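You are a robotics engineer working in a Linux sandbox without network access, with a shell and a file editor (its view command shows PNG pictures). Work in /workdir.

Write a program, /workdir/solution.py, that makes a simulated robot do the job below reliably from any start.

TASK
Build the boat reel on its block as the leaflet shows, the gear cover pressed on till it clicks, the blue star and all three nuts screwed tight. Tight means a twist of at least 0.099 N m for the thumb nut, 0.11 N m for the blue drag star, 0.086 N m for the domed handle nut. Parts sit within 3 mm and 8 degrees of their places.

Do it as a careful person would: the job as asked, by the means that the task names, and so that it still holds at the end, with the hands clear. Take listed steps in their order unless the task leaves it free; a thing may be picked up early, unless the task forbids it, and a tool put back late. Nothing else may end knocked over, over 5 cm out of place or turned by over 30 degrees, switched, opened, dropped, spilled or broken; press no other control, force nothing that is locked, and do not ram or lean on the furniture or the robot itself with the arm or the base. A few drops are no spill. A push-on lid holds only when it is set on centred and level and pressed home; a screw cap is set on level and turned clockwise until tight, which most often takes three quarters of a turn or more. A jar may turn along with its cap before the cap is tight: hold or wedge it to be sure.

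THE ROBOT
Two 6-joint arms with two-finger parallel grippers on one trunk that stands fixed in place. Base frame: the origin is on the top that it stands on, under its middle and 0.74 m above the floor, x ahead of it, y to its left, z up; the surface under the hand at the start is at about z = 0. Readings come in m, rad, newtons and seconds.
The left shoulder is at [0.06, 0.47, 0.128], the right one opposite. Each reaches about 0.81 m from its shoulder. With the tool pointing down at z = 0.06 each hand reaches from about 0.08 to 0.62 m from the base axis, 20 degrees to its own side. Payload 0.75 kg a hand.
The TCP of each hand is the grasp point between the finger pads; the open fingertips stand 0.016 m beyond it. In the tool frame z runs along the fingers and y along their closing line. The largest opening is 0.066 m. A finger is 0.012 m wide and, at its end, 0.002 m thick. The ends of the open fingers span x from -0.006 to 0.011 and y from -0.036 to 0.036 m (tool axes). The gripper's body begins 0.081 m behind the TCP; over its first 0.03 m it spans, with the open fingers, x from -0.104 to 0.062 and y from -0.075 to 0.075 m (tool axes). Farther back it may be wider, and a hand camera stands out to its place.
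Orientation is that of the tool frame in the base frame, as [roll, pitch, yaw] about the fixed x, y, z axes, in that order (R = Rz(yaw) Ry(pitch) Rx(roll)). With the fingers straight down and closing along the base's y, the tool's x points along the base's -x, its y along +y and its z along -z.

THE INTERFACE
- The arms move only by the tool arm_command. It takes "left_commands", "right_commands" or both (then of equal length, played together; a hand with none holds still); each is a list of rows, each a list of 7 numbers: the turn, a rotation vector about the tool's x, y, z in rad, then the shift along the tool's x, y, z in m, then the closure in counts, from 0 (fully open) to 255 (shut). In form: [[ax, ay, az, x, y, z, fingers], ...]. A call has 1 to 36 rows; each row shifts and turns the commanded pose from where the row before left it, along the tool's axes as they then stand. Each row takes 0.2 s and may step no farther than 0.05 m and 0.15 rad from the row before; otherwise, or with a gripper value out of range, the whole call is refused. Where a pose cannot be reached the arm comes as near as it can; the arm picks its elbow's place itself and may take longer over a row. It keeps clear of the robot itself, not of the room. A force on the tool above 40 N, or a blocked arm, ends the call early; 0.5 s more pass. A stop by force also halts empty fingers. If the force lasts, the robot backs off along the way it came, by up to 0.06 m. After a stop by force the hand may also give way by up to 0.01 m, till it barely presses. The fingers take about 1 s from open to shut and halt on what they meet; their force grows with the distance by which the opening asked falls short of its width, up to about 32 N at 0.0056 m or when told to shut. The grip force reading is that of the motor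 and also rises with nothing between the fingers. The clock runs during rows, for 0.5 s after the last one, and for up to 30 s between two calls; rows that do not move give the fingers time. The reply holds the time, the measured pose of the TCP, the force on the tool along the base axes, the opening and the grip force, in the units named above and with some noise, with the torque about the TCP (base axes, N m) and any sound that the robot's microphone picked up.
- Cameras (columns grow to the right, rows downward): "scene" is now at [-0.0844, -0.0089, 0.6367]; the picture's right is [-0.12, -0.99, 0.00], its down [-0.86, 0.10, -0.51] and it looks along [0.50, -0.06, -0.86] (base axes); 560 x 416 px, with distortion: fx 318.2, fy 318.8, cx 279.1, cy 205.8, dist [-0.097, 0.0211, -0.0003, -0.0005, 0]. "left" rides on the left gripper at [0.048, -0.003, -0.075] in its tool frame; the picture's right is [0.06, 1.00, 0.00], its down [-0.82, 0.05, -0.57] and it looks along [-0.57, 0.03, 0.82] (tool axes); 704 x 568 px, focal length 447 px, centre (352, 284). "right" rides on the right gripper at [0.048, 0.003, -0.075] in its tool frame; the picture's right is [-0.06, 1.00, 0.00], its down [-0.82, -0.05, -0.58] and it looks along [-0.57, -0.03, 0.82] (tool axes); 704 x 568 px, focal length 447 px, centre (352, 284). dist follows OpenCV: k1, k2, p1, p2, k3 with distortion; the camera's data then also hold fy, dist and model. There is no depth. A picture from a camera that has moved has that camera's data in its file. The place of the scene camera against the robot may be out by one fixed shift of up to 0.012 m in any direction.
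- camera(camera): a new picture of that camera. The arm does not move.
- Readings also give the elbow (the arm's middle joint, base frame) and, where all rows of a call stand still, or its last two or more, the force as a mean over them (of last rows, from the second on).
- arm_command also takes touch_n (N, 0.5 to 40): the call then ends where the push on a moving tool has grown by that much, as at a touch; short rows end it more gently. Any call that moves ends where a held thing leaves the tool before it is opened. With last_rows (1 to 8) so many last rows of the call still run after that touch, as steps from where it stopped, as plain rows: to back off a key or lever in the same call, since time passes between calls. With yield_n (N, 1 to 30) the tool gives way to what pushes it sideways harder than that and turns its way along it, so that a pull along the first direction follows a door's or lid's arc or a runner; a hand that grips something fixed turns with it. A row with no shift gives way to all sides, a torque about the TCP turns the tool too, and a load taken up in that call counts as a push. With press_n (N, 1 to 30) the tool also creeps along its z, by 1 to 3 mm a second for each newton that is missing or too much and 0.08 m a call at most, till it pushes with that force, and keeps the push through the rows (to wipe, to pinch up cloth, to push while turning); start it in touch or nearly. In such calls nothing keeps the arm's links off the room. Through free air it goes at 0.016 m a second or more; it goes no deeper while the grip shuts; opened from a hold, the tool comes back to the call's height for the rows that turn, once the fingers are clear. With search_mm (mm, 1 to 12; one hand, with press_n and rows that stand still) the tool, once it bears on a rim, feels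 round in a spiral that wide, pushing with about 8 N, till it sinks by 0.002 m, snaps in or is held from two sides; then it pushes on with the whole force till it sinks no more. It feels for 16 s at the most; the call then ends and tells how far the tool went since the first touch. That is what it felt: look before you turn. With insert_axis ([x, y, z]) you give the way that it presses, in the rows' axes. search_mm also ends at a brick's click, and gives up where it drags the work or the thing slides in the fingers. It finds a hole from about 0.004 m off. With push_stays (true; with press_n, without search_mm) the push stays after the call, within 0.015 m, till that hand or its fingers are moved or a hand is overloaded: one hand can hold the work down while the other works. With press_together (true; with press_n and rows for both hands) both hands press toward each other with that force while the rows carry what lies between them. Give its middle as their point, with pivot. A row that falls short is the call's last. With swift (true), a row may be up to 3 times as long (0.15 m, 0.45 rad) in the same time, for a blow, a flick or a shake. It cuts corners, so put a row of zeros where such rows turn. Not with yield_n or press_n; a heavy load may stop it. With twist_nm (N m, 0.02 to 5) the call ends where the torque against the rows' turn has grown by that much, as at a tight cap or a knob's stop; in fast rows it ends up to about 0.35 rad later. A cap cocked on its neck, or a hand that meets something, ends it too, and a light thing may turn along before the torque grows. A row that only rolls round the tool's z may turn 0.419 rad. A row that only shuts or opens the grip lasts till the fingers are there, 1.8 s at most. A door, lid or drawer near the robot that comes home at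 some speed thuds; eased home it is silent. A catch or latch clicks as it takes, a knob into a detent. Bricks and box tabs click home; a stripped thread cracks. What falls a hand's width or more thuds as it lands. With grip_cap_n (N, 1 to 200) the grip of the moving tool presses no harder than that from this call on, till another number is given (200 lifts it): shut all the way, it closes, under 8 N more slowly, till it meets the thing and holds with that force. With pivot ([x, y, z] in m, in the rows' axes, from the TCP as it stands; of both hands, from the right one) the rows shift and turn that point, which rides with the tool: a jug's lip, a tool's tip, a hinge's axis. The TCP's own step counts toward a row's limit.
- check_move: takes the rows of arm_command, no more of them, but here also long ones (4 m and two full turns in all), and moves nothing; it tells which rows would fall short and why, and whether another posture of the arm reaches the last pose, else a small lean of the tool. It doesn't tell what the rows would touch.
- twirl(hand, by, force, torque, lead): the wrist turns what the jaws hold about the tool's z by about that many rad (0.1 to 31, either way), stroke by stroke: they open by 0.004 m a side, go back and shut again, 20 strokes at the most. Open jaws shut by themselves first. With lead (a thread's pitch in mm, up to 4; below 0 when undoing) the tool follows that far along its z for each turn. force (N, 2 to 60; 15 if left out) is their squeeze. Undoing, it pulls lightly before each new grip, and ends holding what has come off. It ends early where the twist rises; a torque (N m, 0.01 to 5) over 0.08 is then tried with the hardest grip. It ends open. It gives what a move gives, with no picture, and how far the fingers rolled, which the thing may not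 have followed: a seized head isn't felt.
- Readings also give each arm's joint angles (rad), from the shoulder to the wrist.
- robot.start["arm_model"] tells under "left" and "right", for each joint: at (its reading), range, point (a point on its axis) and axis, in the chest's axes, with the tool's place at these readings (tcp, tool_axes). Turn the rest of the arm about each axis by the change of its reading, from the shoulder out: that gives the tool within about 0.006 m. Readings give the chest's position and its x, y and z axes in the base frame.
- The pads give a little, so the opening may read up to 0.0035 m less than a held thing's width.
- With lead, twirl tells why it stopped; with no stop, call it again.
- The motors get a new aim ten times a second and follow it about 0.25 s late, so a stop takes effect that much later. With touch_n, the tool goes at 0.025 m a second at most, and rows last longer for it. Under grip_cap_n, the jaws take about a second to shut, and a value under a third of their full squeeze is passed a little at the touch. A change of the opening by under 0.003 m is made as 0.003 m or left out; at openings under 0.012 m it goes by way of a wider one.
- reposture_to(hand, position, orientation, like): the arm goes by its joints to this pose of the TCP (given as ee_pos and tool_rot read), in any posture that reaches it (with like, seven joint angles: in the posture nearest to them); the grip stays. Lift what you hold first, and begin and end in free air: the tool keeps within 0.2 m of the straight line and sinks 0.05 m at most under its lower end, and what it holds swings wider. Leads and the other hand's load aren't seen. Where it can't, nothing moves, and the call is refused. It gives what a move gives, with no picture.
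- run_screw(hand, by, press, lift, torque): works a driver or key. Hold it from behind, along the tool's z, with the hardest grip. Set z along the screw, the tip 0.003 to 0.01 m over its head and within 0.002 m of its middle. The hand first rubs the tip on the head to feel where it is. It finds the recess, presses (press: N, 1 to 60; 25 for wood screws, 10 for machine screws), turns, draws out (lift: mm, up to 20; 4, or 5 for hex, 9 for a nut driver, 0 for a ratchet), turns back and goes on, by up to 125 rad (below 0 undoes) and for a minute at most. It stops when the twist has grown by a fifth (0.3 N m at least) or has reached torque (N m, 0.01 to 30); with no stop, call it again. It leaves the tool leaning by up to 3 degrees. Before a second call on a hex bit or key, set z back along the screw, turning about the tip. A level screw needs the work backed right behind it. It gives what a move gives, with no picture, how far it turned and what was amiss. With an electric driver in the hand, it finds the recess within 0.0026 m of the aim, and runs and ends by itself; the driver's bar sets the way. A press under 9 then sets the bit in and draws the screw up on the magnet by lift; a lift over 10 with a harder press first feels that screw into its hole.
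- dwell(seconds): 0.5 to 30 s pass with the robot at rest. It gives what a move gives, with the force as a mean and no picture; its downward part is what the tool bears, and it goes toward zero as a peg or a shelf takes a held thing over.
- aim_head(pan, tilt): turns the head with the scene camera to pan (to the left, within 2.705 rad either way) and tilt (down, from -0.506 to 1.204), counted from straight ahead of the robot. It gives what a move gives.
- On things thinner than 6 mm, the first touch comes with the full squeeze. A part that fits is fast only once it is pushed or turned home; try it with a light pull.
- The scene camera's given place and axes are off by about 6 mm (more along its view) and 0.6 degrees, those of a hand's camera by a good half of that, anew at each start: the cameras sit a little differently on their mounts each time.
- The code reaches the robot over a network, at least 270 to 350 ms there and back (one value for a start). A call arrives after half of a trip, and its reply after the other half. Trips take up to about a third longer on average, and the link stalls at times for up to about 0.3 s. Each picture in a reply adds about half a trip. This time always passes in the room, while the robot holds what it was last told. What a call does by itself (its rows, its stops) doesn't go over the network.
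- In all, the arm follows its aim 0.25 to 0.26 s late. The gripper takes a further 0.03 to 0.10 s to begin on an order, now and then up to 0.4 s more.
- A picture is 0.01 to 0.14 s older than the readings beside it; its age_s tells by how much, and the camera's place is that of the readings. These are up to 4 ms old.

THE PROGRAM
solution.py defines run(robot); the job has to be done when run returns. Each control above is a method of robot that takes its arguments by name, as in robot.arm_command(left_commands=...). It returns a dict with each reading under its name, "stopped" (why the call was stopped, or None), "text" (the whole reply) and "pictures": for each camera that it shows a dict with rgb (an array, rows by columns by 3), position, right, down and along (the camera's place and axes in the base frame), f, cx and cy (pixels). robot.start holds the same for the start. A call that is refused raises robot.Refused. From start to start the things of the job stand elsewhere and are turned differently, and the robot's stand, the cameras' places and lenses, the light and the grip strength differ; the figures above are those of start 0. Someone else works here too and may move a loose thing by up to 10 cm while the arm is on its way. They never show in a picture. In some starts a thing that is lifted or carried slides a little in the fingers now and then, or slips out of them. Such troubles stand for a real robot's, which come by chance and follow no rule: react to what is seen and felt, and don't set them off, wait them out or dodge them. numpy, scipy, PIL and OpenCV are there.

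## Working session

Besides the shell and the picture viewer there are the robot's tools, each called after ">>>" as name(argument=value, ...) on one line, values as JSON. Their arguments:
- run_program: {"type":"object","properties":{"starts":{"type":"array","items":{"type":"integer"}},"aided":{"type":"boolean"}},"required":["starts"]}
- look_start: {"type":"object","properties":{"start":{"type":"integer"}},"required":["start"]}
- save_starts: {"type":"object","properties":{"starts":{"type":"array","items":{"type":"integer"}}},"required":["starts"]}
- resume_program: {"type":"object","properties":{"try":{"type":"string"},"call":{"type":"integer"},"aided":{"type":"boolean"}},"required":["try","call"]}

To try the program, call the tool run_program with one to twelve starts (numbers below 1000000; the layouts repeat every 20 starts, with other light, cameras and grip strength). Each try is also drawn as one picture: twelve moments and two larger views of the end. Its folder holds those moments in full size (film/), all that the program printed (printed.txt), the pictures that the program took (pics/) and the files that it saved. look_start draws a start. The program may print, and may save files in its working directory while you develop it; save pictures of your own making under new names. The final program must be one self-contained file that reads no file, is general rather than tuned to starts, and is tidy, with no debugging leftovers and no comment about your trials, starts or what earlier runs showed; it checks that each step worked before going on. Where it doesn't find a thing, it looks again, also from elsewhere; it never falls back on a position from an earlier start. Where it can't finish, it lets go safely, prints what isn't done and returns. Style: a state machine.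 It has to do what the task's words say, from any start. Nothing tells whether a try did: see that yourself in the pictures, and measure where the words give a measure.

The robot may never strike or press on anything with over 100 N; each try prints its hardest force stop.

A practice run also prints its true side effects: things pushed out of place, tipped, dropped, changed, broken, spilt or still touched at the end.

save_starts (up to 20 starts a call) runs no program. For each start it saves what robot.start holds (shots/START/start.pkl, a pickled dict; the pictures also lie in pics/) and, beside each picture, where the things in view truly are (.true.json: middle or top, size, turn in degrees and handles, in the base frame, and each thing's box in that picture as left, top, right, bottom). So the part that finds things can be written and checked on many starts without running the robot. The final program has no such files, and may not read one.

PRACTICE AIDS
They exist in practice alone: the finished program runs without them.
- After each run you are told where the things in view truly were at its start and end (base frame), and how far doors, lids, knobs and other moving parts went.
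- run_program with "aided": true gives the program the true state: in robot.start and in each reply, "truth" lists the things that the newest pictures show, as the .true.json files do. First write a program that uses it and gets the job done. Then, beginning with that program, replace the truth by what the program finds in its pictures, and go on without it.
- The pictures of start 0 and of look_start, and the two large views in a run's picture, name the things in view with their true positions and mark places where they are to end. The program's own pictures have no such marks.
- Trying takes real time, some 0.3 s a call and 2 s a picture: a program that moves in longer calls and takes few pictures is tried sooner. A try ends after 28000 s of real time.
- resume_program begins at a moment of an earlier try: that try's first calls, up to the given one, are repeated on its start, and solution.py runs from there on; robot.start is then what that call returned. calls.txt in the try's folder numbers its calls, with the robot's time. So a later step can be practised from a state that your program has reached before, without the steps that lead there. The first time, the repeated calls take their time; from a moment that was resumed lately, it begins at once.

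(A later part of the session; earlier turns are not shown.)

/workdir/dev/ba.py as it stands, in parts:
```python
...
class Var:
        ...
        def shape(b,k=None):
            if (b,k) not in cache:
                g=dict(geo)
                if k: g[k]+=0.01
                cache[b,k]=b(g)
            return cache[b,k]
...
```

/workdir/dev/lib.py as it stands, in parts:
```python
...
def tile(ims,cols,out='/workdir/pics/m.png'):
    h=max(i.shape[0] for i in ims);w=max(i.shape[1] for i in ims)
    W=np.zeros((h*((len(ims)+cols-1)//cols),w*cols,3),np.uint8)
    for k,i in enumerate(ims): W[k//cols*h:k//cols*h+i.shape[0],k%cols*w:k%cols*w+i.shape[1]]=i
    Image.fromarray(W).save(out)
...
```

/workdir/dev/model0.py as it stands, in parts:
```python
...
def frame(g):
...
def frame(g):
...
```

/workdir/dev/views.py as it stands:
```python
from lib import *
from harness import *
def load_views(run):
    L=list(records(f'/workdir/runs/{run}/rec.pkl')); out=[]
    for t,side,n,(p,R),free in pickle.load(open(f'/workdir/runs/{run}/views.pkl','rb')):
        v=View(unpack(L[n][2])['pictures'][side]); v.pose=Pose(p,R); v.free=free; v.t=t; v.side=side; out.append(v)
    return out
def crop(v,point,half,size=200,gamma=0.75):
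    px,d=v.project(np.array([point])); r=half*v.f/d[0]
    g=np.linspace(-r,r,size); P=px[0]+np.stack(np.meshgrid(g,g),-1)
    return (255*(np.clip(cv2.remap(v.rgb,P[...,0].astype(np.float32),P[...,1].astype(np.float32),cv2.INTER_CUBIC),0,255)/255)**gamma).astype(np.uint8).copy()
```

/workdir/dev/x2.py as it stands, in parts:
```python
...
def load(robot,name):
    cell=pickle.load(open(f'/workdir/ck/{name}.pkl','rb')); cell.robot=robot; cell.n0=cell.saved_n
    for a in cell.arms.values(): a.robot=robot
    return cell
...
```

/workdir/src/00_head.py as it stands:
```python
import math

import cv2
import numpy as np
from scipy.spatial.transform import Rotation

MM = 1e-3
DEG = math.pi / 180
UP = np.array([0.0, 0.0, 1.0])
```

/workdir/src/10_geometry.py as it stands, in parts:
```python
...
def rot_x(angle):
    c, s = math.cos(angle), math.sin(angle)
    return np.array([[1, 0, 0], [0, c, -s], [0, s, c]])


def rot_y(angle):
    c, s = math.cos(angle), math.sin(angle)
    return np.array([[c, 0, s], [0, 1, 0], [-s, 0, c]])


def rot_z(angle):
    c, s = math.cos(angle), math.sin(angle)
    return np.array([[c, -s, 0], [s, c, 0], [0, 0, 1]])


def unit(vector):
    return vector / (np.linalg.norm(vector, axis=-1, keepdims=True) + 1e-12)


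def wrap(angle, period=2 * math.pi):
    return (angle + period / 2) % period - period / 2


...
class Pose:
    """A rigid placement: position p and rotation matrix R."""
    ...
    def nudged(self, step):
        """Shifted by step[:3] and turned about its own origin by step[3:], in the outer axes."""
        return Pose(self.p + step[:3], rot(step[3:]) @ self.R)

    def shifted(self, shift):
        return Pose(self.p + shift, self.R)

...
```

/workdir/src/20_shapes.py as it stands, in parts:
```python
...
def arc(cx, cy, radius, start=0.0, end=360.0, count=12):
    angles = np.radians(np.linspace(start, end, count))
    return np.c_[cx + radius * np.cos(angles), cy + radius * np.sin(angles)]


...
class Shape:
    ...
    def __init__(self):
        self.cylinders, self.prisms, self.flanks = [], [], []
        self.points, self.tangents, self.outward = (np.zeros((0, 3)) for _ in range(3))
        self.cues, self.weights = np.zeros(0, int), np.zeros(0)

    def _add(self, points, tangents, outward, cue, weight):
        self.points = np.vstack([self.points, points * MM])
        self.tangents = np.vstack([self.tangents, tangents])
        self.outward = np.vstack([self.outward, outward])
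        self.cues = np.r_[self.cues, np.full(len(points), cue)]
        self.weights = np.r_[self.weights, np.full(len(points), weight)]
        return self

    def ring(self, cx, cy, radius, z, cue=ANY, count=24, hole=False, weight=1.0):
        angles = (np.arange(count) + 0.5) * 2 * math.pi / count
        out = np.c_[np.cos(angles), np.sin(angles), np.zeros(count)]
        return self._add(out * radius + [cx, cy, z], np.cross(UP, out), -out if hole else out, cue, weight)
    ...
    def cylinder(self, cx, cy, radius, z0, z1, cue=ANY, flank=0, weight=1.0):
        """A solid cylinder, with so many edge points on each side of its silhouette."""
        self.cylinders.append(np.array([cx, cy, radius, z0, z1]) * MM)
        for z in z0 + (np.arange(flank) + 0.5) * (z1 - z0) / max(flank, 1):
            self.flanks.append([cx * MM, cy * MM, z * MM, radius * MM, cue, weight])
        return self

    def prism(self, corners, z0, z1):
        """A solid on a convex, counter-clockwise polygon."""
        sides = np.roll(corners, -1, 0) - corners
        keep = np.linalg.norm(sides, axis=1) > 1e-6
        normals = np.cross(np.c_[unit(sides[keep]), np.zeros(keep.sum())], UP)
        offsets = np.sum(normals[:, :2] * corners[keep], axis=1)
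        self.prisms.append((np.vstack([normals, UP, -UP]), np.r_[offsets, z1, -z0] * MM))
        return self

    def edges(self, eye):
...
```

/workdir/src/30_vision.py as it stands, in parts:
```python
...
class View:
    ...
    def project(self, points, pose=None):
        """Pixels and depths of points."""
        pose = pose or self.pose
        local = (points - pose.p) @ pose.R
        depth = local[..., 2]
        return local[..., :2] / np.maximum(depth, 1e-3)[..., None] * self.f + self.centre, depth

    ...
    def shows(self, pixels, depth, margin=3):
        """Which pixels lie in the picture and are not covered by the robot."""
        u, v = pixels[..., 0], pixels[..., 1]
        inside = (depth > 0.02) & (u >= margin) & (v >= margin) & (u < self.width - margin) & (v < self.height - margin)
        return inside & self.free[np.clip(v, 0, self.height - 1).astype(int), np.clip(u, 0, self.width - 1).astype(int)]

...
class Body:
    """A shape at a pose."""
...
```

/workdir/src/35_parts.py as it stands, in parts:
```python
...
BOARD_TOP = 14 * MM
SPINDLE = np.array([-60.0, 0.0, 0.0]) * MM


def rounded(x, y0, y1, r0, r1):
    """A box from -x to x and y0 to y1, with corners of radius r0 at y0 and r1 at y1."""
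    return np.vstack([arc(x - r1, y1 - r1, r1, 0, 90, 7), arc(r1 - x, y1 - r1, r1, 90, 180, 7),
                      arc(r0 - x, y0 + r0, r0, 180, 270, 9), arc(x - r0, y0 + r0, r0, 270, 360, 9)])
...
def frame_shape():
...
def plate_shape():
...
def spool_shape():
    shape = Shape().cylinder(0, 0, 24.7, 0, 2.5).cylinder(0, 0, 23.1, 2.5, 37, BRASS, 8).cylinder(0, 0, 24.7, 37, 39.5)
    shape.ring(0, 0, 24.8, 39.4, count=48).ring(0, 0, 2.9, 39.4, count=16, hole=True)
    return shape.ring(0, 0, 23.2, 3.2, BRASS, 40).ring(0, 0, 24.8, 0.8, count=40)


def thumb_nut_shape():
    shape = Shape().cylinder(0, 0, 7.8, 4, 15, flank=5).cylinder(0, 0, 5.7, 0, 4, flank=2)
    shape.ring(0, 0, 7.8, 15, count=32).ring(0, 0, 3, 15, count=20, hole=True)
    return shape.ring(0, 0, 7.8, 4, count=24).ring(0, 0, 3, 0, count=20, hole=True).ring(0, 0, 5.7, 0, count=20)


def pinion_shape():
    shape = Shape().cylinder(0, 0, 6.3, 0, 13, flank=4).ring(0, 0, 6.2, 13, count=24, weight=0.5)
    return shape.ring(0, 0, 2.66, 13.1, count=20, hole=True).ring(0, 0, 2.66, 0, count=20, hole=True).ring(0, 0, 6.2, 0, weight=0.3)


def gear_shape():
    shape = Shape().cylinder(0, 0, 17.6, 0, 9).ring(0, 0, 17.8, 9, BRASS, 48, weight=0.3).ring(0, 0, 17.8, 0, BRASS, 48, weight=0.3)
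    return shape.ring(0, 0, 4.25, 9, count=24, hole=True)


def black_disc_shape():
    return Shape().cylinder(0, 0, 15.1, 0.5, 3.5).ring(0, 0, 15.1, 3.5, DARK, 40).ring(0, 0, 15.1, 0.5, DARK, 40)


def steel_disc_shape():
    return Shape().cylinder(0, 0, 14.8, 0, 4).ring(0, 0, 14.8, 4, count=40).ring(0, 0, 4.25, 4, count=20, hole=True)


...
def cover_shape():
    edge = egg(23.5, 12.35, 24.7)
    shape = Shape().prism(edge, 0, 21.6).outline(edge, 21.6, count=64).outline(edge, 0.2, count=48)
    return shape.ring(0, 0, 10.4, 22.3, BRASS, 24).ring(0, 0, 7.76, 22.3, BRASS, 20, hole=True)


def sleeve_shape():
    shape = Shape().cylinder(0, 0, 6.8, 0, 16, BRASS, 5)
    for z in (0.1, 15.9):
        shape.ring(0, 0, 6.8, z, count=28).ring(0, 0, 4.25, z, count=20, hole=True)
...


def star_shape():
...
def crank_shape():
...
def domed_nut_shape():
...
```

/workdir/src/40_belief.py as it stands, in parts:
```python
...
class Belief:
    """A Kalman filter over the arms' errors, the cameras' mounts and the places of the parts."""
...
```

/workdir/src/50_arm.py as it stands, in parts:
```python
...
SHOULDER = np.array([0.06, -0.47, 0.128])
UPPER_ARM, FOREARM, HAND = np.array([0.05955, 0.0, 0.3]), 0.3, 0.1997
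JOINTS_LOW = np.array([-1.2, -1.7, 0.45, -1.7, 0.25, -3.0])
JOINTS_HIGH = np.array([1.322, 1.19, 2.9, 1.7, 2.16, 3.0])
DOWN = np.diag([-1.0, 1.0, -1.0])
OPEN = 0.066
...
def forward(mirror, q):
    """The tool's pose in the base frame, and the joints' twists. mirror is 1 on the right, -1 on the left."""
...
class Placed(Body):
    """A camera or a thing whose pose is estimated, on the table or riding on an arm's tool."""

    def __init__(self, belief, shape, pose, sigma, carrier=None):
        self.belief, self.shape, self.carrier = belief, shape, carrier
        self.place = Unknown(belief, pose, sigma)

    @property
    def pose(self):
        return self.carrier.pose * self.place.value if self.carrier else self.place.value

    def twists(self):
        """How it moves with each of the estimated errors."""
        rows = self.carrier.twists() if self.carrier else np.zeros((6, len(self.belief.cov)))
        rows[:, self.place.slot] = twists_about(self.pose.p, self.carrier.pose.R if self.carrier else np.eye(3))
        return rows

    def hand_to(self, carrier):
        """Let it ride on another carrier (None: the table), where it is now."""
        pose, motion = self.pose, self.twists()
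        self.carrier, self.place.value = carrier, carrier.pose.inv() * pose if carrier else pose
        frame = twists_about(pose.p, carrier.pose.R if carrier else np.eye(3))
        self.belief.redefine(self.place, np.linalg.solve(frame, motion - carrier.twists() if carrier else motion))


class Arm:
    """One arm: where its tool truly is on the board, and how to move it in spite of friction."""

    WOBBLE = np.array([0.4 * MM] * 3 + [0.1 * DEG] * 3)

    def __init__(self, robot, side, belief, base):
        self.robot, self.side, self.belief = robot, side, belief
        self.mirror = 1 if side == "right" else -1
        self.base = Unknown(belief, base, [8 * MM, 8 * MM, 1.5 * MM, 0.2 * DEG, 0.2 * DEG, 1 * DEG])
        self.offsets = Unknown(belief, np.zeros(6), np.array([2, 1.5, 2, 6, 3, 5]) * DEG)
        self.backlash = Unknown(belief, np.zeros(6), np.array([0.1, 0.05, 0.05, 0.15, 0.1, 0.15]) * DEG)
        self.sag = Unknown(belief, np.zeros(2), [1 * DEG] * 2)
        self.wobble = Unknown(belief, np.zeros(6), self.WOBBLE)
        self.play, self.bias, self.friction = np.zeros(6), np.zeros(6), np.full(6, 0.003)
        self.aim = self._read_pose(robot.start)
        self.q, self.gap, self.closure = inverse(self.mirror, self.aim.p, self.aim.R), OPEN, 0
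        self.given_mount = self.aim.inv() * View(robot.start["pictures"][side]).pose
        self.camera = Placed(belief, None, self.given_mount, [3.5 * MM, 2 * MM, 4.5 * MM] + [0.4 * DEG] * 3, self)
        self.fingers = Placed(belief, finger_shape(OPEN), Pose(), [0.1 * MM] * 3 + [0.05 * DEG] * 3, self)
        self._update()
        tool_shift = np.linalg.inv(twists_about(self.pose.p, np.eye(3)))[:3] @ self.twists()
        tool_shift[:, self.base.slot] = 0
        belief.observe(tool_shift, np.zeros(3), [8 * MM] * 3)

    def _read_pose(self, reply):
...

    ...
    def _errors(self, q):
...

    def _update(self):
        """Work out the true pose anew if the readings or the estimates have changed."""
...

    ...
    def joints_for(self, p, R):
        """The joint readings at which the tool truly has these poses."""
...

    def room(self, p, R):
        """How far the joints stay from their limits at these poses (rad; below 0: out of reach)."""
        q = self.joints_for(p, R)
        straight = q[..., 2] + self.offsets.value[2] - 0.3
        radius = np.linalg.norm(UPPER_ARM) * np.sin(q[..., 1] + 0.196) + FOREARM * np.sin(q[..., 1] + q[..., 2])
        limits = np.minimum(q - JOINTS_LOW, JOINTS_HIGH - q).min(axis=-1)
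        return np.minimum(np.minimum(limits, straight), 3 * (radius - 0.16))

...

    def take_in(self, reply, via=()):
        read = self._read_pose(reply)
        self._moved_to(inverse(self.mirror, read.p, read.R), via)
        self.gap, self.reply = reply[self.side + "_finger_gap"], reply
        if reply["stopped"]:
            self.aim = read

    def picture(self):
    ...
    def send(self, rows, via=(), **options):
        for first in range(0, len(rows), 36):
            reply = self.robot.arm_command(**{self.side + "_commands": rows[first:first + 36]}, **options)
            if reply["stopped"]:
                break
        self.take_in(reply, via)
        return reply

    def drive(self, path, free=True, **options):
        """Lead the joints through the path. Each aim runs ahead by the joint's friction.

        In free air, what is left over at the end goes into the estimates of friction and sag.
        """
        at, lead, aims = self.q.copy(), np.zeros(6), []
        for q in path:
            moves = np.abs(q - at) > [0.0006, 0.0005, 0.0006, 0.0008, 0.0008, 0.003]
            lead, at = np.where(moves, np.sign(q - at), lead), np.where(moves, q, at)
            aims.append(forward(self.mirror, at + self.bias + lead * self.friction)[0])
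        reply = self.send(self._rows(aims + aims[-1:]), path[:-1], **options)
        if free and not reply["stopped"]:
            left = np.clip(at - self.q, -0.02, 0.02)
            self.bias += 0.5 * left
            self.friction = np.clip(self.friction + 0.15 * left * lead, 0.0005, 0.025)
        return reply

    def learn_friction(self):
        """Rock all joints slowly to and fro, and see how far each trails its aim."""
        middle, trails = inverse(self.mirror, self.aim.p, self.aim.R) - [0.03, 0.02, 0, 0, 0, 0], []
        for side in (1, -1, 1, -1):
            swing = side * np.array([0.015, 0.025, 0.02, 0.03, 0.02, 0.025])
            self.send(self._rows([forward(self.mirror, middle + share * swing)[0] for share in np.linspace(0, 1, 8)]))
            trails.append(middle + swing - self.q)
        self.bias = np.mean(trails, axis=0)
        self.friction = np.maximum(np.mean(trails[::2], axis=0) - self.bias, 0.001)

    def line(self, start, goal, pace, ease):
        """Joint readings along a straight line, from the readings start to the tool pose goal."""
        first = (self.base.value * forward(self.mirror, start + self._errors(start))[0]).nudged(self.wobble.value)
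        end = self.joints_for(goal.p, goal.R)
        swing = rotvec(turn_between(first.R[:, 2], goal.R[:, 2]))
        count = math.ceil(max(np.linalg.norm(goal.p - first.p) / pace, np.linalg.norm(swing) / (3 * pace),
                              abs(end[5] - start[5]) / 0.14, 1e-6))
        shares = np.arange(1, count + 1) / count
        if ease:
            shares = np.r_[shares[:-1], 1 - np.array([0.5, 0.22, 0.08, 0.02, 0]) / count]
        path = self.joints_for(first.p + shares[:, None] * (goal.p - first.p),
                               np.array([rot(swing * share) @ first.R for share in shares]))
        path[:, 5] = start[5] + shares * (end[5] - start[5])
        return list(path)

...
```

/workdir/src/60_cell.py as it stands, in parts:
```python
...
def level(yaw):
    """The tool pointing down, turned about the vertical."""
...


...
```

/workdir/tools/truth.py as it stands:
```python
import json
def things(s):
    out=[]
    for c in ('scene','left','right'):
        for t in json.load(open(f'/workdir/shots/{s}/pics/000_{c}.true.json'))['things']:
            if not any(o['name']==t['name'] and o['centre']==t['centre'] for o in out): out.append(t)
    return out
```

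```bash
cd /workdir; python - <<'E'
s=open('src/20_shapes.py').read()
s=s.replace('''        self.cues, self.weights = np.zeros(0, int), np.zeros(0)

''','''        self.cues, self.weights = np.zeros(0, int), np.zeros(0)
        self.skin = np.zeros((0, 3))

    def _cover(self, corners, z0, z1):
        """Add points all over the surface of an upright solid."""
        low = np.floor(corners.min(axis=0)) - 1
        inside = np.zeros(np.ceil(corners.max(axis=0) - low).astype(int)[::-1] + 2, np.uint8)
        cv2.fillConvexPoly(inside, np.round(corners - low).astype(np.int32), 1)
        face, wall = (np.argwhere(mask)[:, ::-1] + low for mask in (inside, inside - cv2.erode(inside, None)))
        layers = [(face, z0), (face, z1)] + [(wall, z) for z in np.arange(z0 + 1.5, z1, 1.5)]
        self.skin = np.vstack([self.skin] + [np.c_[flat, np.full(len(flat), z)] * MM for flat, z in layers])

''')
s=s.replace('''        self.cylinders.append(np.array([cx, cy, radius, z0, z1]) * MM)
''','''        self.cylinders.append(np.array([cx, cy, radius, z0, z1]) * MM)
        self._cover(arc(cx, cy, radius - 0.3, count=33), z0, z1)
''')
s=s.replace('''        self.prisms.append((np.vstack([normals, UP, -UP]), np.r_[offsets, z1, -z0] * MM))
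''','''        self.prisms.append((np.vstack([normals, UP, -UP]), np.r_[offsets, z1, -z0] * MM))
        self._cover(corners, z0, z1)
''')
open('src/20_shapes.py','w').write(s)
s=open('src/50_arm.py').read()
s=s.replace("3 * (radius - 0.16))","3 * (radius - 0.18))")
s=s.replace('''class Arm:
    """One arm''','''class Arm:
    """One arm''')
s=s.replace('''    @property
    def pose(self):
        self._update()
        return self._pose
''','''    @property
    def pose(self):
        self._update()
        return self._pose

    def pose_at(self, q):
        """Where the tool truly would be at these joint readings."""
        return (self.base.value * forward(self.mirror, q + self._errors(q))[0]).nudged(self.wobble.value)
''')
s=s.replace('''        first = (self.base.value * forward(self.mirror, start + self._errors(start))[0]).nudged(self.wobble.value)
''','''        first = self.pose_at(start)
''')
s=s.replace('''    def take_in(self, reply, via=()):
''','''    def take_in(self, reply, via=(), steered=False):
        """Note the readings. After a stop, or where the robot steered by itself, the aim is not the one sent."""
''').replace('''        if reply["stopped"]:
            self.aim = read
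''','''        self.diverted = steered or bool(reply["stopped"]) or "out of reach" in reply["text"]
        if self.diverted:
            self.aim, self.aim_known = read, "commanded pose is now the measured one" in reply["text"]
''').replace("        self.take_in(reply, via)\n","        self.take_in(reply, via, \"press_n\" in options)\n")
s=s.replace('''        if free and not reply["stopped"]:
            left = np.clip(at - self.q, -0.02, 0.02)
            self.bias += 0.5 * left
''','''        if free and self.aim_known and not self.diverted:
            left = np.clip(at - self.q, -0.02, 0.02)
            self.bias = np.clip(self.bias + (0.6 if len(path) > 8 else 0.35) * left, -0.035, 0.035)
''')
s=s.replace('''        self.aim = self._read_pose(robot.start)
''','''        self.aim, self.aim_known, self.diverted = self._read_pose(robot.start), True, False
''')
s=s.replace('''    def learn_friction(self):''','''    def renew_aim(self):
        """In free air: give the aim outright, so that it is known again."""
        aim = forward(self.mirror, self.q + self.bias)[0].shifted(4 * MM * UP)
        reply = self.robot.reposture_to(hand=self.side, position=aim.p.tolist(), like=self.reply[self.side + "_joint angles"],
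                                        orientation=Rotation.from_matrix(aim.R).as_euler("xyz").tolist())
        self.aim, self.aim_known = aim, True
        self.take_in(reply)

    def learn_friction(self):''')
open('src/50_arm.py','w').write(s)
E
cat > src/52_kinds.py <<'E'
# ---------------------------------------------------------------- how each kind of part is held, and where it goes

LEANS = (0, -10, 10, -20, 20, -30, 30, -40, 40, 50)
SMALL_LEANS = (-3, 3, -5, 5, -7, 7)
TIPPING_LEANS = (-43, 47, 137, -133, 140, -130)
ROUND = 24


class Kind:
    """A kind of part. Lengths are given in mm.

    The fingers close across width at the point grip, along the part's y turned by each of sides, with
    their tips one of depths beyond it. twins is the number of turns about z that leave the part the same.
    """

    def __init__(self, name, shape, width, grip, depths, twins=ROUND, sides=(0,), two_ended=False, torque=0.0):
        self.name, self.shape, self.width, self.twins = name, shape, width * MM, twins
        self.two_ended, self.torque = two_ended, torque
        self.height, self.radius = shape.skin[:, 2].max(), np.linalg.norm(shape.skin[:, :2], axis=1).max()
        self.gap = min(self.width + 14 * MM, OPEN)
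        self.rolls = twins == ROUND and self.height > 1.3 * self.radius
        leans = LEANS + SMALL_LEANS * bool(torque) + TIPPING_LEANS * bool(self.rolls)
        self.holds, self.hold_costs = [], []
        for side, lean, depth in itertools.product(sides, leans, depths):
            R = rot_z(side * DEG) @ DOWN @ rot_y(lean * DEG)
            pad = np.array([0.5 if torque and abs(lean) < 15 else 2.5, 0, 16 - depth])
            self.holds.append(Pose((grip - R @ pad) * MM, R))
            self.hold_costs.append(0.4 * (depths[0] - depth) + abs(wrap(side, 90)) / 20)

    def likenesses(self, pose):
        """The poses in which the part is the same as in this one. A round one gets its y level."""
        if self.twins == ROUND and pose.tilt > 2 * DEG:
            pose = pose * Pose(R=rot_z(math.atan2(pose.R[2, 1], pose.R[2, 0])))
        ends = [Pose()] + [Pose([0, 0, self.height], rot_y(math.pi))] * self.two_ended
        return [pose * end * Pose(R=rot_z(2 * math.pi * k / self.twins)) for end in ends for k in range(self.twins)]


def make_kinds():
    return {kind.name: kind for kind in (
        Kind("spool", spool_shape(), 49.4, (0, 0, 30), (8,), two_ended=True),
        Kind("side plate", plate_shape(), 57.4, (0, -9, 4), (6, 2.5), twins=1, sides=(90, -90)),
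        Kind("thumb nut", thumb_nut_shape(), 15.8, (0, 0, 9.5), (5, 3), torque=0.099),
        Kind("main gear", gear_shape(), 35.8, (0, 0, 6), (3.5, 2), two_ended=True),
        Kind("pinion", pinion_shape(), 12.8, (0, 0, 8), (4.5, 2.5), two_ended=True),
        Kind("black disc", black_disc_shape(), 30, (0, 0, 2), (3.5, 0.8), two_ended=True),
        Kind("steel disc", steel_disc_shape(), 30, (0, 0, 2), (3.5, 0.8), two_ended=True),
        Kind("gear cover", cover_shape(), 47, (0, 1, 14), (7,), twins=1, sides=(90, -90, 75, 105, -75, -105)),
        Kind("sleeve", sleeve_shape(), 13.8, (0, 0, 10.5), (4.5, 2.5), two_ended=True),
        Kind("drag star", star_shape(), 42.2, (0, -4.9, 4.5), (5.5, 2.5), twins=5, sides=(0, 180), torque=0.11),
        Kind("crank", crank_shape(), 17.6, (0, 0, 2), (3.5, 0.8), twins=2, sides=(90,)),
        Kind("domed nut", domed_nut_shape(), 15.8, (0, 0, 6), (3.5, 2), torque=0.086))}


class Seat:
    """Where a part goes: on a pin of the host, at (x, y, z) in the host's axes. Lengths are given in mm.

    top is the height of the pin's end, and leave how far over the seat the part is let go or its thread starts.
    """

    def __init__(self, kind, host, x, y, z, top, leave):
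        self.kind, self.host, self.point = kind, host, np.array([x, y, z]) * MM
        self.top, self.leave = (top - z) * MM, leave * MM


SEATS = (
    Seat("spool", "frame", 0, 0, 43.8, 106.6, 2),
    Seat("side plate", "frame", 0, 0, 84.5, 106.6, 1),
    Seat("thumb nut", "frame", 21.9, 23.7, 92.5, 102.3, 6),
    Seat("thumb nut", "frame", -21.9, 23.7, 92.5, 102.3, 6),
    Seat("main gear", "side plate", 0, -24.5, 8, 64, 2),
    Seat("pinion", "frame", 0, 0, 92.5, 106.6, 3),
    Seat("black disc", "side plate", 0, -24.5, 17, 64, 5),
    Seat("steel disc", "side plate", 0, -24.5, 21, 64, 3),
    Seat("gear cover", "side plate", 0, -24.5, 8, 64, 2),
    Seat("sleeve", "side plate", 0, -24.5, 25, 64, 4),
    Seat("drag star", "side plate", 0, -24.5, 41, 64, 8),
    Seat("crank", "side plate", 0, -24.5, 53.5, 64, 2),
    Seat("domed nut", "side plate", 0, -24.5, 57.5, 64, 4))
E
cat > src/55_plan.py <<'E'
# ---------------------------------------------------------------- planning

REGRASP_COST = 4.0
HOVER = 0.035


def disc(radius):
    return cv2.getStructuringElement(cv2.MORPH_ELLIPSE, (2 * radius + 1, 2 * radius + 1))


def rim_points(x0, x1, y0, y1, z, spacing):
    """Points round a level rectangle, in m; all is given in mm."""
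    xs, ys = (np.linspace(a, b, math.ceil((b - a) / spacing) + 1) for a, b in ((x0, x1), (y0, y1)))
    return np.array([(x, y, z) for x in xs for y in ys if x in (xs[0], xs[-1]) or y in (ys[0], ys[-1])]) * MM


def finger_points(width, gap):
    """The room that the fingers need to close from gap to width, in the tool frame."""
    one = np.vstack([rim_points(-2.6 - 0.358 * back, 7.6 + 0.2 * back, width * 500, gap * 500 + 2 + 0.447 * back,
                                16 - back, 5 + back / 5) for back in (0, 3, 7, 12, 18, 25, 33, 43, 55, 70)])
    return np.vstack([one, one * [1, -1, 1]])


HAND_POINTS = np.vstack(
    [rim_points(-28, 28, -75, 75, z, 15) for z in (-70, -95)] + [rim_points(-9, 9, -60, 60, -70, 15)]
    + [rim_points(-104, -28, -22, 22, z, 15) for z in (-85, -112, -140)]
    + [rim_points(36, 62, -20, 20, z, 14) for z in (-66, -100)]
    + [rim_points(-35, 35, -35, 35, z, 24) for z in (-130, -165, -200, -235)])


class Terrain:
    """The height of all that stands on the table, by the millimetre, grown by several margins."""

    CORNER, SIZE = np.array([-0.45, -0.68]), (900, 1360)

    def __init__(self, ground, bodies):
        self.heights = ground.copy()
        for body in bodies:
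            points = body.pose(body.shape.skin)
            np.maximum.at(self.heights.reshape(-1), self.cells(points), points[:, 2].astype(np.float32))
        self.grown, last = {}, 0
        for margin in (1, 3, 6, 12):
            self.grown[margin] = cv2.dilate(self.grown.get(last, self.heights), disc(margin - last))
            last = margin

    @classmethod
    def bare(cls, base):
        """The heights of the board with its stands, the leaflet behind it and the robot's own feet."""
        x, y = np.indices(cls.SIZE) + cls.CORNER[:, None, None] / MM
        heights = np.where((np.abs(x) <= 150) & (np.abs(y) <= 275), 14.0, 0.0)
        heights = np.maximum(heights, np.clip(1.37 * (x - 168), 0, 270) * (np.abs(y) < 340))
        for cx, cy, half_x, half_y, top in STANDS:
            heights[(np.abs(x - cx) <= half_x) & (np.abs(y - cy) <= half_y)] = top
        for foot, radius, top in (((0, 0, 0), 72, 20), ((0, 0, 0), 38, 600), (SHOULDER, 103, 260), (SHOULDER * [1, -1, 1], 103, 260)):
            centre = base(foot) / MM
            heights[np.hypot(x - centre[0], y - centre[1]) < radius] = top
        return (heights * MM).astype(np.float32)

    def cells(self, points):
        index = ((points[..., :2] - self.CORNER.astype(points.dtype)) * 1000 + 0.5).astype(np.int32)
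        return np.clip(index[..., 0], 0, self.SIZE[0] - 1) * self.SIZE[1] + np.clip(index[..., 1], 0, self.SIZE[1] - 1)

    def headroom(self, points, p, R, margins):
        """For each margin and tool pose: how far the lowest of the tool's points is over the terrain."""
        world = points.astype(np.float32) @ R.astype(np.float32).transpose(0, 2, 1) + p.astype(np.float32)[:, None]
        cells = self.cells(world)
        return [(world[..., 2] - self.grown[margin].reshape(-1)[cells]).min(axis=1) for margin in margins]

    def crowding(self, fingers, p, R):
        """The cost of being near things at these tool poses; infinite at a collision."""
        costs = []
        for first in range(0, len(p), 500):
            some = slice(first, first + 500)
            at1, at3, at6 = self.headroom(fingers, p[some], R[some], (1, 3, 6))
            hand6, hand12 = self.headroom(HAND_POINTS, p[some], R[some], (6, 12))
            cost = 1.5 * (at1 < 1.9 * MM) + 2.0 * (at3 < 0.5 * MM) + 0.7 * (at6 < 0) + 1.5 * (hand12 < 12 * MM)
            costs.append(np.where((at1 < 0.9 * MM) | (hand6 < 4 * MM), np.inf, cost))
        return np.concatenate(costs) if costs else np.zeros(0)

    def free_spots(self, radius, count=10):
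        """Places on the board with room round them, spread over its middle."""
        free = cv2.distanceTransform((np.abs(self.heights - BOARD_TOP) < 1 * MM).astype(np.uint8), cv2.DIST_L2, 5) * MM
        grid = np.array([(x, y, BOARD_TOP) for x in np.arange(-0.09, 0.11, 0.008) for y in np.arange(-0.24, 0.241, 0.008)])
        room = free.reshape(-1)[self.cells(grid)] - radius
        worth = np.where(room > 12 * MM, np.minimum(room, 0.035) - 0.1 * np.abs(grid[:, 1]), -np.inf)
        spots = []
        while len(spots) < count and worth.max() > -np.inf:
            spots.append(grid[np.argmax(worth)])
            worth[np.linalg.norm(grid - spots[-1], axis=1) < 0.055] = -np.inf
        return spots


def approach(R):
    """The way up from a grip that keeps the fingers off the part: square to their closing line."""
    return unit(UP - R[..., 1] * R[..., 2:, 1])


def strain(arm, p, R, care):
    """The cost of the arm's posture: a stretched arm is inexact, and joints need room."""
    room, bend = arm.room(p, R), arm.joints_for(p, R)[..., 2]
    cost = care * (np.maximum(1.3 - bend, 0) / 0.3) ** 2 + 0.5 * np.maximum(1 - room / 0.06, 0) ** 2
    return np.where(room > 0.004, cost, np.inf)


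def hold_costs(arm, terrain, kind, poses, holds, rise=HOVER, care=0.5, upright=0.0):
    """The cost of holding a part at each of the poses (rows) by each of the holds (columns), and rising from there."""
    part_p, part_R = np.array([pose.p for pose in poses]), np.array([pose.R for pose in poses])
    R = (part_R[:, None] @ np.array([hold.R for hold in holds])).reshape(-1, 3, 3)
    p = (part_p[:, None] + np.array([hold.p for hold in holds]) @ part_R.transpose(0, 2, 1)).reshape(-1, 3)
    lean, cost = np.arccos(np.clip(-R[:, 2, 2], -1, 1)), np.full(len(p), np.inf)
    k = np.flatnonzero((lean < 54 * DEG) & (np.abs(R[:, 2, 1]) < 0.48))
    high = p[k] + rise * approach(R[k])
    cost[k] = (np.maximum(strain(arm, p[k], R[k], care), strain(arm, high, R[k], care * (rise != HOVER)))
               + (lean[k] / (35 * DEG)) ** 2 + upright * (lean[k] / (4 * DEG)) ** 2 + 8 * R[k, 2, 1] ** 2)
    fingers = finger_points(kind.width, kind.gap)
    k = np.flatnonzero(cost < 60)
    cost[k] += terrain.crowding(fingers, p[k], R[k])
    k = np.flatnonzero((cost < 60) & (np.abs(R[:, 2, 1]) > 0.05))
    cost[k] += terrain.crowding(fingers, p[k] + 0.6 * HOVER * approach(R[k]), R[k])
    return np.where(cost < 60, cost, np.inf).reshape(len(poses), len(holds))


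class Plan:
    """The cheapest way to bring a part to its seat: straight, or by setting it down and taking it anew."""

    def __init__(self, arms, terrain, kind, seat, place):
        self.arms, self.terrain, self.kind, self.seat = arms, terrain, kind, seat
        spins = ROUND if kind.torque else kind.twins
        self.seats = [place * Pose(R=rot_z(2 * math.pi * k / spins)) for k in range(spins)]
        self.stages, self.stage_values = [], np.zeros(0)
        self.onward = {arm: self._seat_costs(arm, kind.holds).min(axis=0) for arm in arms}

    def _seat_costs(self, arm, holds):
        return hold_costs(arm, self.terrain, self.kind, [pose.shifted(self.seat.leave * UP) for pose in self.seats], holds,
                          self.seat.top - self.seat.leave + 8 * MM, care=2.0, upright=bool(self.kind.torque))

    def _add_stages(self, lying):
        """Work out, for places where the part could be set down, what it costs to go on from there."""
        kind, groups = self.kind, []
        for n, spot in enumerate(self.terrain.free_spots(kind.radius)):
            for k in range(ROUND):
                turned = Pose(spot, rot_z(2 * math.pi * k / ROUND))
                self.stages.append(turned)
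                groups.append(100 * n + (0 if kind.twins == ROUND else k))
                for roll in (0, math.pi) if lying else ():
                    self.stages.append(turned * Pose([-kind.height / 2, 0, kind.radius], rot_y(math.pi / 2) @ rot_z(roll)))
                    groups.append(100 * n + 50 + k)
        if not self.stages:
            return
        costs = {arm: hold_costs(arm, self.terrain, kind, self.stages, kind.holds) for arm in self.arms}
        for _ in range(3):
            values = np.min([(costs[arm] + kind.hold_costs + self.onward[arm]).min(axis=1) for arm in self.arms], axis=0)
            best = np.full(max(groups) + 1, np.inf)
            np.minimum.at(best, groups, values)
            self.stage_values = best[groups] + REGRASP_COST
            for arm in self.arms:
                self.onward[arm] = np.minimum(self.onward[arm], (costs[arm] + self.stage_values[:, None]).min(axis=0))

    def grasp(self, pose, shun=()):
        """The arm and its hold on the part that lies at pose, or None. Tool poses like those in shun cost more."""
        likenesses, picks = self.kind.likenesses(pose), {}
        for arm in self.arms:
            picks[arm] = hold_costs(arm, self.terrain, self.kind, likenesses, self.kind.holds) + self.kind.hold_costs
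            for shunned_arm, R in shun:
                alike = [[np.trace(R.T @ like.R @ hold.R) > 2.85 for hold in self.kind.holds] for like in likenesses]
                picks[arm] += 3.0 * np.array(alike) * (shunned_arm is arm)
        if not self.stages and min((picks[arm] + self.onward[arm]).min() for arm in self.arms) > REGRASP_COST + 1:
            self._add_stages(lying=self.kind.rolls and pose.tilt > 120 * DEG)
        arm = min(self.arms, key=lambda arm: (picks[arm] + self.onward[arm]).min())
        totals = picks[arm] + self.onward[arm]
        like, hold = np.unravel_index(np.argmin(totals), totals.shape)
        self.cost = totals[like, hold]
        return (arm, likenesses[like], self.kind.holds[hold]) if np.isfinite(self.cost) else None

    def destination(self, arm, hold):
        """Where to bring the part that the arm holds so: the pose, and whether that is its seat; or None."""
        costs = self._seat_costs(arm, [hold])[:, 0]
        if costs.min() > REGRASP_COST + 3 and not self.stages:
            self._add_stages(lying=self.kind.rolls and hold.R[2, 2] > 0)
        if self.stages:
            costs = np.r_[costs, hold_costs(arm, self.terrain, self.kind, self.stages, [hold])[:, 0] + self.stage_values + 1]
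        best = np.argmin(costs)
        return ((self.seats + self.stages)[best], best < len(self.seats)) if np.isfinite(costs[best]) else None


def route(arm, terrain, goal, points):
    """Joint readings that lead the tool up, over everything with these of its points, and down to goal."""
    end = arm.joints_for(goal.p, goal.R)
    count = math.ceil(max(np.abs((end - arm.q) * [20, 20, 16, 10, 10, 8]).max(), 1))
    plain = [arm.pose_at(q) for q in np.linspace(arm.q, end, count + 1)]
    R = np.array([pose.R for pose in plain])
    shoulder = arm.base.value(SHOULDER * [1, arm.mirror, 1])
    wrists = np.array([pose.p for pose in plain]) - HAND * R[:, :, 2] - shoulder
    reach, lifts = np.maximum(np.linalg.norm(wrists, axis=1), 0.58), np.zeros(count + 1)
    for _ in range(4):
        height = wrists[:, 2] + lifts
        inward = np.minimum(np.sqrt(np.maximum(reach ** 2 - height ** 2, 0)) / np.linalg.norm(wrists[:, :2], axis=1), 1)
        p = shoulder + np.c_[wrists[:, :2] * inward[:, None], height] + HAND * R[:, :, 2]
        lack = 12 * MM - terrain.headroom(points, p, R, (12,))[0]
        if lack.max() < 1 * MM:
            break
        needs = maximum_filter1d(lifts + np.clip(lack, 0, 0.12), 3)
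        lifts = np.minimum(np.maximum.accumulate(needs), np.maximum.accumulate(needs[::-1])[::-1])
    across = np.clip(arm.joints_for(p, R), JOINTS_LOW - 0.1, JOINTS_HIGH)
    across[:, 5] = np.linspace(arm.q[5], end[5], count + 1)
    rise = arm.line(arm.q, arm.pose_at(across[0]), 0.025, False) if lifts[0] > 1 * MM else []
    return rise + list(across[1:]) + arm.line(across[-1], goal, 0.02, True)
E
sed -i 's/^import math$/import itertools\nimport math/; s/^from scipy.spatial/from scipy.ndimage import maximum_filter1d\nfrom scipy.spatial/' src/00_head.py
python - <<'E'
s=open('/workdir/src/35_parts.py').read()
s=s.replace('''SPINDLE = np.array([-60.0, 0.0, 0.0]) * MM
''','''SPINDLE = np.array([-60.0, 0.0, 0.0]) * MM

# The pegs and rails on the board that hold parts ready: middle, half sizes and top, in mm.
STANDS = ((0, 180, 24, 38, 21), (85, 85, 6, 6, 25), (85, 0, 6, 6, 25), (-100, -194, 6, 6, 28),
          (80, -119, 13, 4, 21), (80, -181, 13, 4, 21))
''')
open('/workdir/src/35_parts.py','w').write(s)
E
python - <<'E'
import json
for t in json.load(open('/workdir/shots/4/pics/000_scene.true.json'))['things']:
    if t['tilt']>1: print(t)
for t in json.load(open('/workdir/shots/1/pics/000_scene.true.json'))['things']:
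    if t['tilt']>1: print(t)
E
```

```text
{'name': 'thumb nut', 'centre': [0.423, 0.04, 0.008], 'size': [0.016, 0.016, 0.015], 'yaw': 64.0, 'tilt': 180, 'foot_top_z': [0.0, 0.015], 'box': [287, 179, 293, 187]}
{'name': 'black gear cover', 'centre': [0.171, -0.283, 0.022], 'size': [0.06, 0.047, 0.022], 'yaw': 62.0, 'tilt': 25, 'foot_top_z': [-0.003, 0.048], 'box': [402, 263, 428, 287]}
{'name': 'spool with yellow line', 'centre': [0.269, 0.352, 0.026], 'size': [0.049, 0.049, 0.04], 'yaw': 131.0, 'tilt': 18, 'foot_top_z': [-0.003, 0.056], 'box': [151, 198, 178, 224]}
{'name': 'thumb nut', 'centre': [0.336, 0.335, 0.007], 'size': [0.016, 0.016, 0.015], 'yaw': 180.0, 'tilt': 90, 'foot_top_z': [-0.003, 0.018], 'box': [179, 190, 186, 197]}
```

```bash
cd /workdir; cat > dev/truthpose.py <<'E'
NAMES={'spool with yellow line':'spool','steel pinion':'pinion','brass main gear':'main gear','black drag disc':'black disc','steel drag disc':'steel disc','brass spacer sleeve':'sleeve','crank handle':'crank','thumb nut':'thumb nut','black gear cover':'gear cover','blue drag star':'drag star','domed handle nut':'domed nut','side plate':'side plate'}
def true_pose(t,kind,B=np.zeros(3)):
    """Roughly, from the truth's rounded figures."""
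    c=np.array(t['centre'])-B; n=kind.name; yaw=t['yaw']*DEG+math.pi/2; tilt=t['tilt']*DEG
    mid={'side plate':[0,-.0112,.032],'gear cover':[0,.0062,.011],'drag star':[0,-.002,.0045],'crank':[0,0,.0135]}.get(n,[0,0,kind.height/2])
    if tilt>2.5: R=rot_x(math.pi)
    elif tilt>1: R=rot_z(yaw-math.pi/2)@rot_x(math.pi/2)
    elif tilt>.05:
        out=np.array([0,np.sign(c[1]),0]) if abs(c[1])-.275>abs(c[0])-.15 else np.array([np.sign(c[0]),0,0])
        R=rot(np.cross(UP,out)*tilt)@rot_z(yaw)
    else: R=rot_z(yaw)
    p=c-R@mid
    if tilt<.05: p[2]=t['foot_top_z'][0]
    return Pose(p,R)
E
cat > dev/t_plan.py <<'E'
import sys,time; sys.path.insert(0,'/workdir/dev'); sys.path.insert(0,'/workdir/tools')
from lib import *
from truth import things
exec(open('/workdir/dev/truthpose.py').read())
K=make_kinds()
class R0: start=pickle.load(open('/workdir/shots/0/start.pkl','rb'))
def trial(s,seed,verbose=True):
    rng=np.random.default_rng(seed); T=things(s); B=np.array([t for t in T if t['name']=='steel drag disc'][0]['centre'])*[1,1,0]-[.085,0,0]
    bel=Belief(); arms=[Arm(R0,side,bel,Pose(-B)) for side in('left','right')]
    for a in arms: a.offsets.value=rng.normal(size=6)*np.array([1.3,1,1.2,3,1.8,3])*DEG
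    ground=Terrain.bare(Pose(-B)); frame=Body(frame_shape(),Pose(SPINDLE)); parts=[]
    for t in T:
        if t['name'] in NAMES: k=K[NAMES[t['name']]]; b=Body(k.shape,true_pose(t,k,B)); b.kind=k; b.done=False; parts.append(b)
    out=[]; worst=0
    for seat in SEATS:
        part=next(p for p in parts if p.kind.name==seat.kind and not p.done); host=frame if seat.host=='frame' else next(p for p in parts if p.kind.name==seat.host)
        txt=''
        for n in range(5):
            ter=Terrain(ground,[frame]+[p for p in parts if p is not part]); plan=Plan(arms,ter,part.kind,seat,host.pose*Pose(seat.point))
            g=plan.grasp(part.pose)
            if not g: txt+=' NO GRASP'; break
            arm,like,hold=g; d=plan.destination(arm,hold); lean=lambda P:round(math.acos(-(P*hold).R[2,2])/DEG)
            if not d: txt+=' NO DEST'; break
            txt+=' %s%d>%d'%(arm.side[0],lean(like),lean(d[0]))+('[%.0f]'%plan.cost if n==0 else ''); part.pose=d[0]; worst=max(worst,plan.cost)
            if d[1]: txt+='b%.1f'%(arm.joints_for((d[0]*hold).p+seat.top*UP,(d[0]*hold).R)[2]-.196); break
        else: txt+=' LOOP'
        part.pose=host.pose*Pose(seat.point); part.done=True; out.append(seat.kind.split()[-1][:5]+txt)
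    print(s,' | '.join(out))
t0=time.time()
for s in eval(sys.argv[1]): trial(s,s+int(sys.argv[2]))
print(time.time()-t0)
E
(python dev/t_plan.py "range(0,10)" 0 > /tmp/a.txt &  python dev/t_plan.py "range(10,20)" 0 > /tmp/b.txt; wait); cat /tmp/a.txt /tmp/b.txt
```

```text
0 spool l10>10[3]b0.8 | plate l20>20[2]b1.1 | nut l3>3[3]b0.8 | nut l3>3[2]b0.9 | gear l20>20[3]b0.9 | pinio r0>0[3]b1.2 | disc r20>20[1]b1.6 | disc r0>0[0]b1.3 | cover r22>0[0]b1.2 | sleev r0>0[1]b1.2 | star r0>0[0]b1.3 | crank r0>0[0]b1.3 | nut r5>5[2]b1.2
1 spool l18>0[0]b1.2 | plate l0>0[1]b1.2 | nut l43>47[10] l0>0b1.3 | nut l0>0[0]b1.4 | gear l0>0[0]b1.0 | pinio l20>20[2]b1.6 | disc l10>10[0]b1.1 | disc l0>0[0]b1.0 | cover r20>20[1]b1.1 | sleev r10>10[3]b0.9 | star r3>3[4]b0.8 | crank r20>20[1]b1.1 | nut r3>3[4]b0.7
2 spool l2>20[5]b1.3 | plate l0>0[1]b0.9 | nut l0>0[0]b1.1 | nut l0>0[0]b1.2 | gear l20>20[1]b1.1 | pinio l20>20[3]b1.4 | disc l20>20[1]b1.2 | disc r10>10[1]b1.2 | cover NO GRASP | sleev r0>0[1]b1.0 | star r0>0[0]b1.0 | crank r10>10[0]b1.2 | nut r3>3[1]b1.0
3 spool l10>10[4]b1.2 | plate l0>0[1]b1.0 | nut r30>30[7] l0>0b1.1 | nut NO GRASP | gear l10>10[1]b1.0 | pinio l20>20[2]b1.4 | disc l10>10[0]b1.0 | disc r10>10[1]b1.2 | cover r7>10[1]b1.3 | sleev l10>10[2]b1.0 | star r5>5[2]b1.1 | crank r20>20[1]b1.5 | nut NO GRASP
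4 spool l20>20[5]b1.4 | plate l20>20[2]b1.4 | nut l0>0[0]b1.1 | nut NO GRASP | gear l20>20[1]b1.2 | pinio l20>20[2]b1.4 | disc l20>20[1]b1.1 | disc r0>0[1]b1.1 | cover r12>20[1]b1.5 | sleev l20>20[3]b1.2 | star r0>0[0]b1.1 | crank r10>10[0]b1.3 | nut NO GRASP
5 spool l10>10[3]b0.8 | plate l20>20[2]b1.1 | nut l3>3[3]b0.8 | nut l3>3[2]b0.9 | gear l20>20[3]b0.9 | pinio r0>0[3]b1.2 | disc r20>20[1]b1.6 | disc r0>0[0]b1.2 | cover r10>10[1]b1.4 | sleev r0>0[1]b1.2 | star r0>0[0]b1.3 | crank r0>0[0]b1.2 | nut r0>0[0]b1.2
6 spool l0>0[0]b1.3 | plate l0>0[1]b1.3 | nut l0>0[0]b1.5 | nut NO GRASP | gear l0>0[0]b1.1 | pinio l20>20[2]b1.7 | disc l0>0[0]b1.2 | disc l0>0[0]b1.2 | cover r26>40[6] l0>0b1.1 | sleev r10>10[2]b1.0 | star r3>3[3]b0.9 | crank r10>10[1]b1.0 | nut r3>3[4]b0.8
7 spool l10>10[1]b1.2 | plate l10>10[2]b1.2 | nut l0>0[0]b1.2 | nut l10>10[7]b1.2 | gear l10>10[1]b1.0 | pinio l20>20[2]b1.5 | disc l10>10[1]b1.0 | disc r0>0[0]b1.1 | cover r18>0[1]b1.1 | sleev NO GRASP | star r0>0[0]b1.1 | crank r10>10[0]b1.3 | nut r0>0[0]b1.1
8 spool r40>40[3]b1.5 | plate l10>10[2]b1.5 | nut l0>0[0]b1.4 | nut NO GRASP | gear l10>10[1]b1.2 | pinio l20>20[2]b1.7 | disc l10>10[0]b1.2 | disc l10>10[1]b1.2 | cover r10>10[2]b1.0 | sleev r20>20[3]b1.1 | star r5>5[5]b0.8 | crank r20>20[1]b1.2 | nut r7>7[6]b0.9
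9 spool l10>10[3]b1.3 | plate l20>20[2]b1.5 | nut l7>7[3]b1.1 | nut l7>7[4]b1.3 | gear l10>10[1]b1.0 | pinio l20>20[2]b1.5 | disc l10>10[1]b1.0 | disc r0>0[0]b1.1 | cover r13>20[2]b1.5 | sleev r0>0[1]b1.1 | star r0>0[0]b1.1 | crank r0>0[0]b1.1 | nut r0>0[0]b1.1
13.0803804397583
10 spool l10>10[1]b1.4 | plate l10>10[2]b1.5 | nut l50>40[10] l0>0b1.4 | nut l5>5[2]b1.5 | gear l10>10[1]b1.2 | pinio l20>20[2]b1.7 | disc l10>10[0]b1.2 | disc l10>10[1]b1.2 | cover r17>20[2]b1.2 | sleev r30>30[4]b1.4 | star r3>3[3]b0.8 | crank r10>10[1]b1.0 | nut r3>3[3]b0.8
11 spool l20>20[5] r10>10b1.2 | plate l10>10[2]b1.2 | nut l0>0[0]b1.1 | nut l5>5[2]b1.2 | gear l20>20[1]b1.2 | pinio l20>20[2]b1.4 | disc l20>20[1]b1.2 | disc r0>0[0]b1.1 | cover r20>20[6] r0>0b1.1 | sleev r30>30[4]b1.6 | star r0>0[0]b1.1 | crank r0>0[0]b1.1 | nut r10>10[6] r0>0b1.1
12 spool l10>10[3]b1.2 | plate l10>10[2]b1.2 | nut NO GRASP | nut l5>5[2]b1.2 | gear l20>20[1]b1.2 | pinio l20>20[2]b1.4 | disc l10>10[1]b1.0 | disc r0>0[1]b1.1 | cover r12>10[1]b1.3 | sleev r10>10[2]b1.3 | star r0>0[0]b1.1 | crank r10>10[0]b1.3 | nut r3>3[1]b1.1
13 spool l10>10[3]b1.2 | plate l0>0[1]b1.0 | nut l0>0[0]b1.1 | nut l0>0[0]b1.2 | gear l10>10[1]b1.0 | pinio l20>20[2]b1.4 | disc l10>10[0]b1.0 | disc r0>0[0]b1.1 | cover r0>0[0]b1.1 | sleev NO GRASP | star r0>0[0]b1.1 | crank r0>0[0]b1.1 | nut r20>20[5] r0>0b1.1
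14 spool l8>10[0]b1.1 | plate l0>0[1]b1.3 | nut l20>20[5] l0>0b1.4 | nut l0>0[0]b1.5 | gear l0>0[0]b1.1 | pinio l20>20[2]b1.7 | disc l0>0[0]b1.1 | disc l0>0[0]b1.1 | cover r20>20[1]b1.2 | sleev l10>10[2]b1.3 | star r3>3[3]b0.8 | crank r10>10[1]b1.0 | nut r3>3[4]b0.8
15 spool l0>0[5] r20>20b1.4 | plate l20>20[2]b1.4 | nut l20>20[6] l0>0b1.1 | nut NO GRASP | gear l20>20[1]b1.1 | pinio l20>20[3]b1.4 | disc l20>20[1]b1.1 | disc r10>10[1]b1.2 | cover r10>10[7] r10>10b1.3 | sleev r10>10[3]b1.1 | star r3>3[1]b1.1 | crank r10>10[1]b1.3 | nut r3>3[2]b1.1
16 spool l20>20[5] r10>10b1.3 | plate l10>10[2]b1.2 | nut l0>0[0]b1.1 | nut l7>7[3]b1.2 | gear l20>20[1]b1.2 | pinio l20>20[2]b1.4 | disc l20>20[1]b1.1 | disc r0>0[0]b1.1 | cover r23>0[2]b1.1 | sleev r0>0[1]b1.1 | star r0>0[0]b1.1 | crank r0>0[0]b1.1 | nut r0>0[0]b1.1
17 spool l10>10[3]b0.8 | plate l20>20[2]b1.1 | nut l5>5[5]b0.9 | nut l3>3[1]b0.9 | gear l20>20[2]b0.9 | pinio r10>10[3]b1.4 | disc r20>20[1]b1.6 | disc r0>0[0]b1.3 | cover r0>0[0]b1.2 | sleev r0>0[1]b1.2 | star r0>0[0]b1.3 | crank r0>0[0]b1.2 | nut r0>0[0]b1.2
18 spool l10>10[1]b1.2 | plate l10>10[2]b1.2 | nut l30>30[5] l0>0b1.1 | nut l7>7[3]b1.2 | gear l20>20[1]b1.2 | pinio l20>20[2]b1.4 | disc l20>20[1]b1.1 | disc r0>0[1]b1.1 | cover r30>30[2]b1.6 | sleev r0>0[1]b1.1 | star r0>0[0]b1.1 | crank r10>10[0]b1.3 | nut r3>3[8]b1.1
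19 spool l10>10[1]b1.0 | plate l10>10[2]b1.0 | nut l3>3[1]b1.0 | nut NO GRASP | gear l20>20[1]b1.1 | pinio r10>10[3]b1.1 | disc l20>20[1]b1.1 | disc r20>20[2]b1.2 | cover r5>10[1]b1.1 | sleev r10>10[2]b1.0 | star r0>0[1]b0.9 | crank r10>10[0]b1.1 | nut r3>3[2]b0.9
16.37227487564087
```

```bash
cd /workdir; cat > dev/t2.py <<'E'
import sys; sys.path.insert(0,'/workdir/dev'); sys.path.insert(0,'/workdir/tools')
from views import *
from truth import things
o=[]
for s in range(20):
    T=things(s); B=np.array([t for t in T if t['name']=='steel drag disc'][0]['centre'])*[1,1,0]-[.085,0,0]
    l=[t for t in T if 'leaflet' in t['name']][0]; o.append('%d:(%d,%d) %d %s'%(s,*((np.array(l['centre'])-B)[:2]*1e3),l['yaw'],l['size'][1]))
print(' '.join(o))
V=load_views('013_start5'); ims=[]
c=np.array([.271,-.053,0])
sc=sorted(V,key=lambda v:-sum(v.shows(*v.project(np.array([[.175,y,0] for y in np.arange(-.26,.16,.02)]+[[.175+z*.5,y,z] for z in(.03,.06) for y in(-.263,.157)]*5)))))
for v in sc[:8:2]:
    im=np.clip(v.rgb,0,255).astype(np.uint8).copy()
    P=Pose(c,rot_z(-1*DEG))
    for col,sl in (((255,0,0),.193/.265),((0,255,0),.134/.265)):
        for y in (-.21,.21):
            px,d=v.project(P(np.array([[-.0965+z*sl,y,z] for z in np.arange(0,.26,.01)])))
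            for p,dd in zip(px,d):
                if dd>.02 and np.abs(p).max()<2000: cv2.circle(im,tuple(p.astype(int)),2,col,-1)
    px,d=v.project(P(np.array([[-.0965,y,0] for y in np.arange(-.21,.211,.01)])))
    for p,dd in zip(px,d):
        if dd>.02 and np.abs(p).max()<2000: cv2.circle(im,tuple(p.astype(int)),2,(255,0,255),-1)
    ims.append(im)
tile(ims,2)
E
python dev/t2.py
```

```text
Traceback (most recent call last):
  File "/workdir/dev/t2.py", line 7, in <module>
    l=[t for t in T if 'leaflet' in t['name']][0]; o.append('%d:(%d,%d) %d %s'%(s,*((np.array(l['centre'])-B)[:2]*1e3),l['yaw'],l['size'][1]))
      ~~~~~~~~~~~~~~~~~~~~~~~~~~~~~~~~~~~~~~~~^^^
IndexError: list index out of range
```

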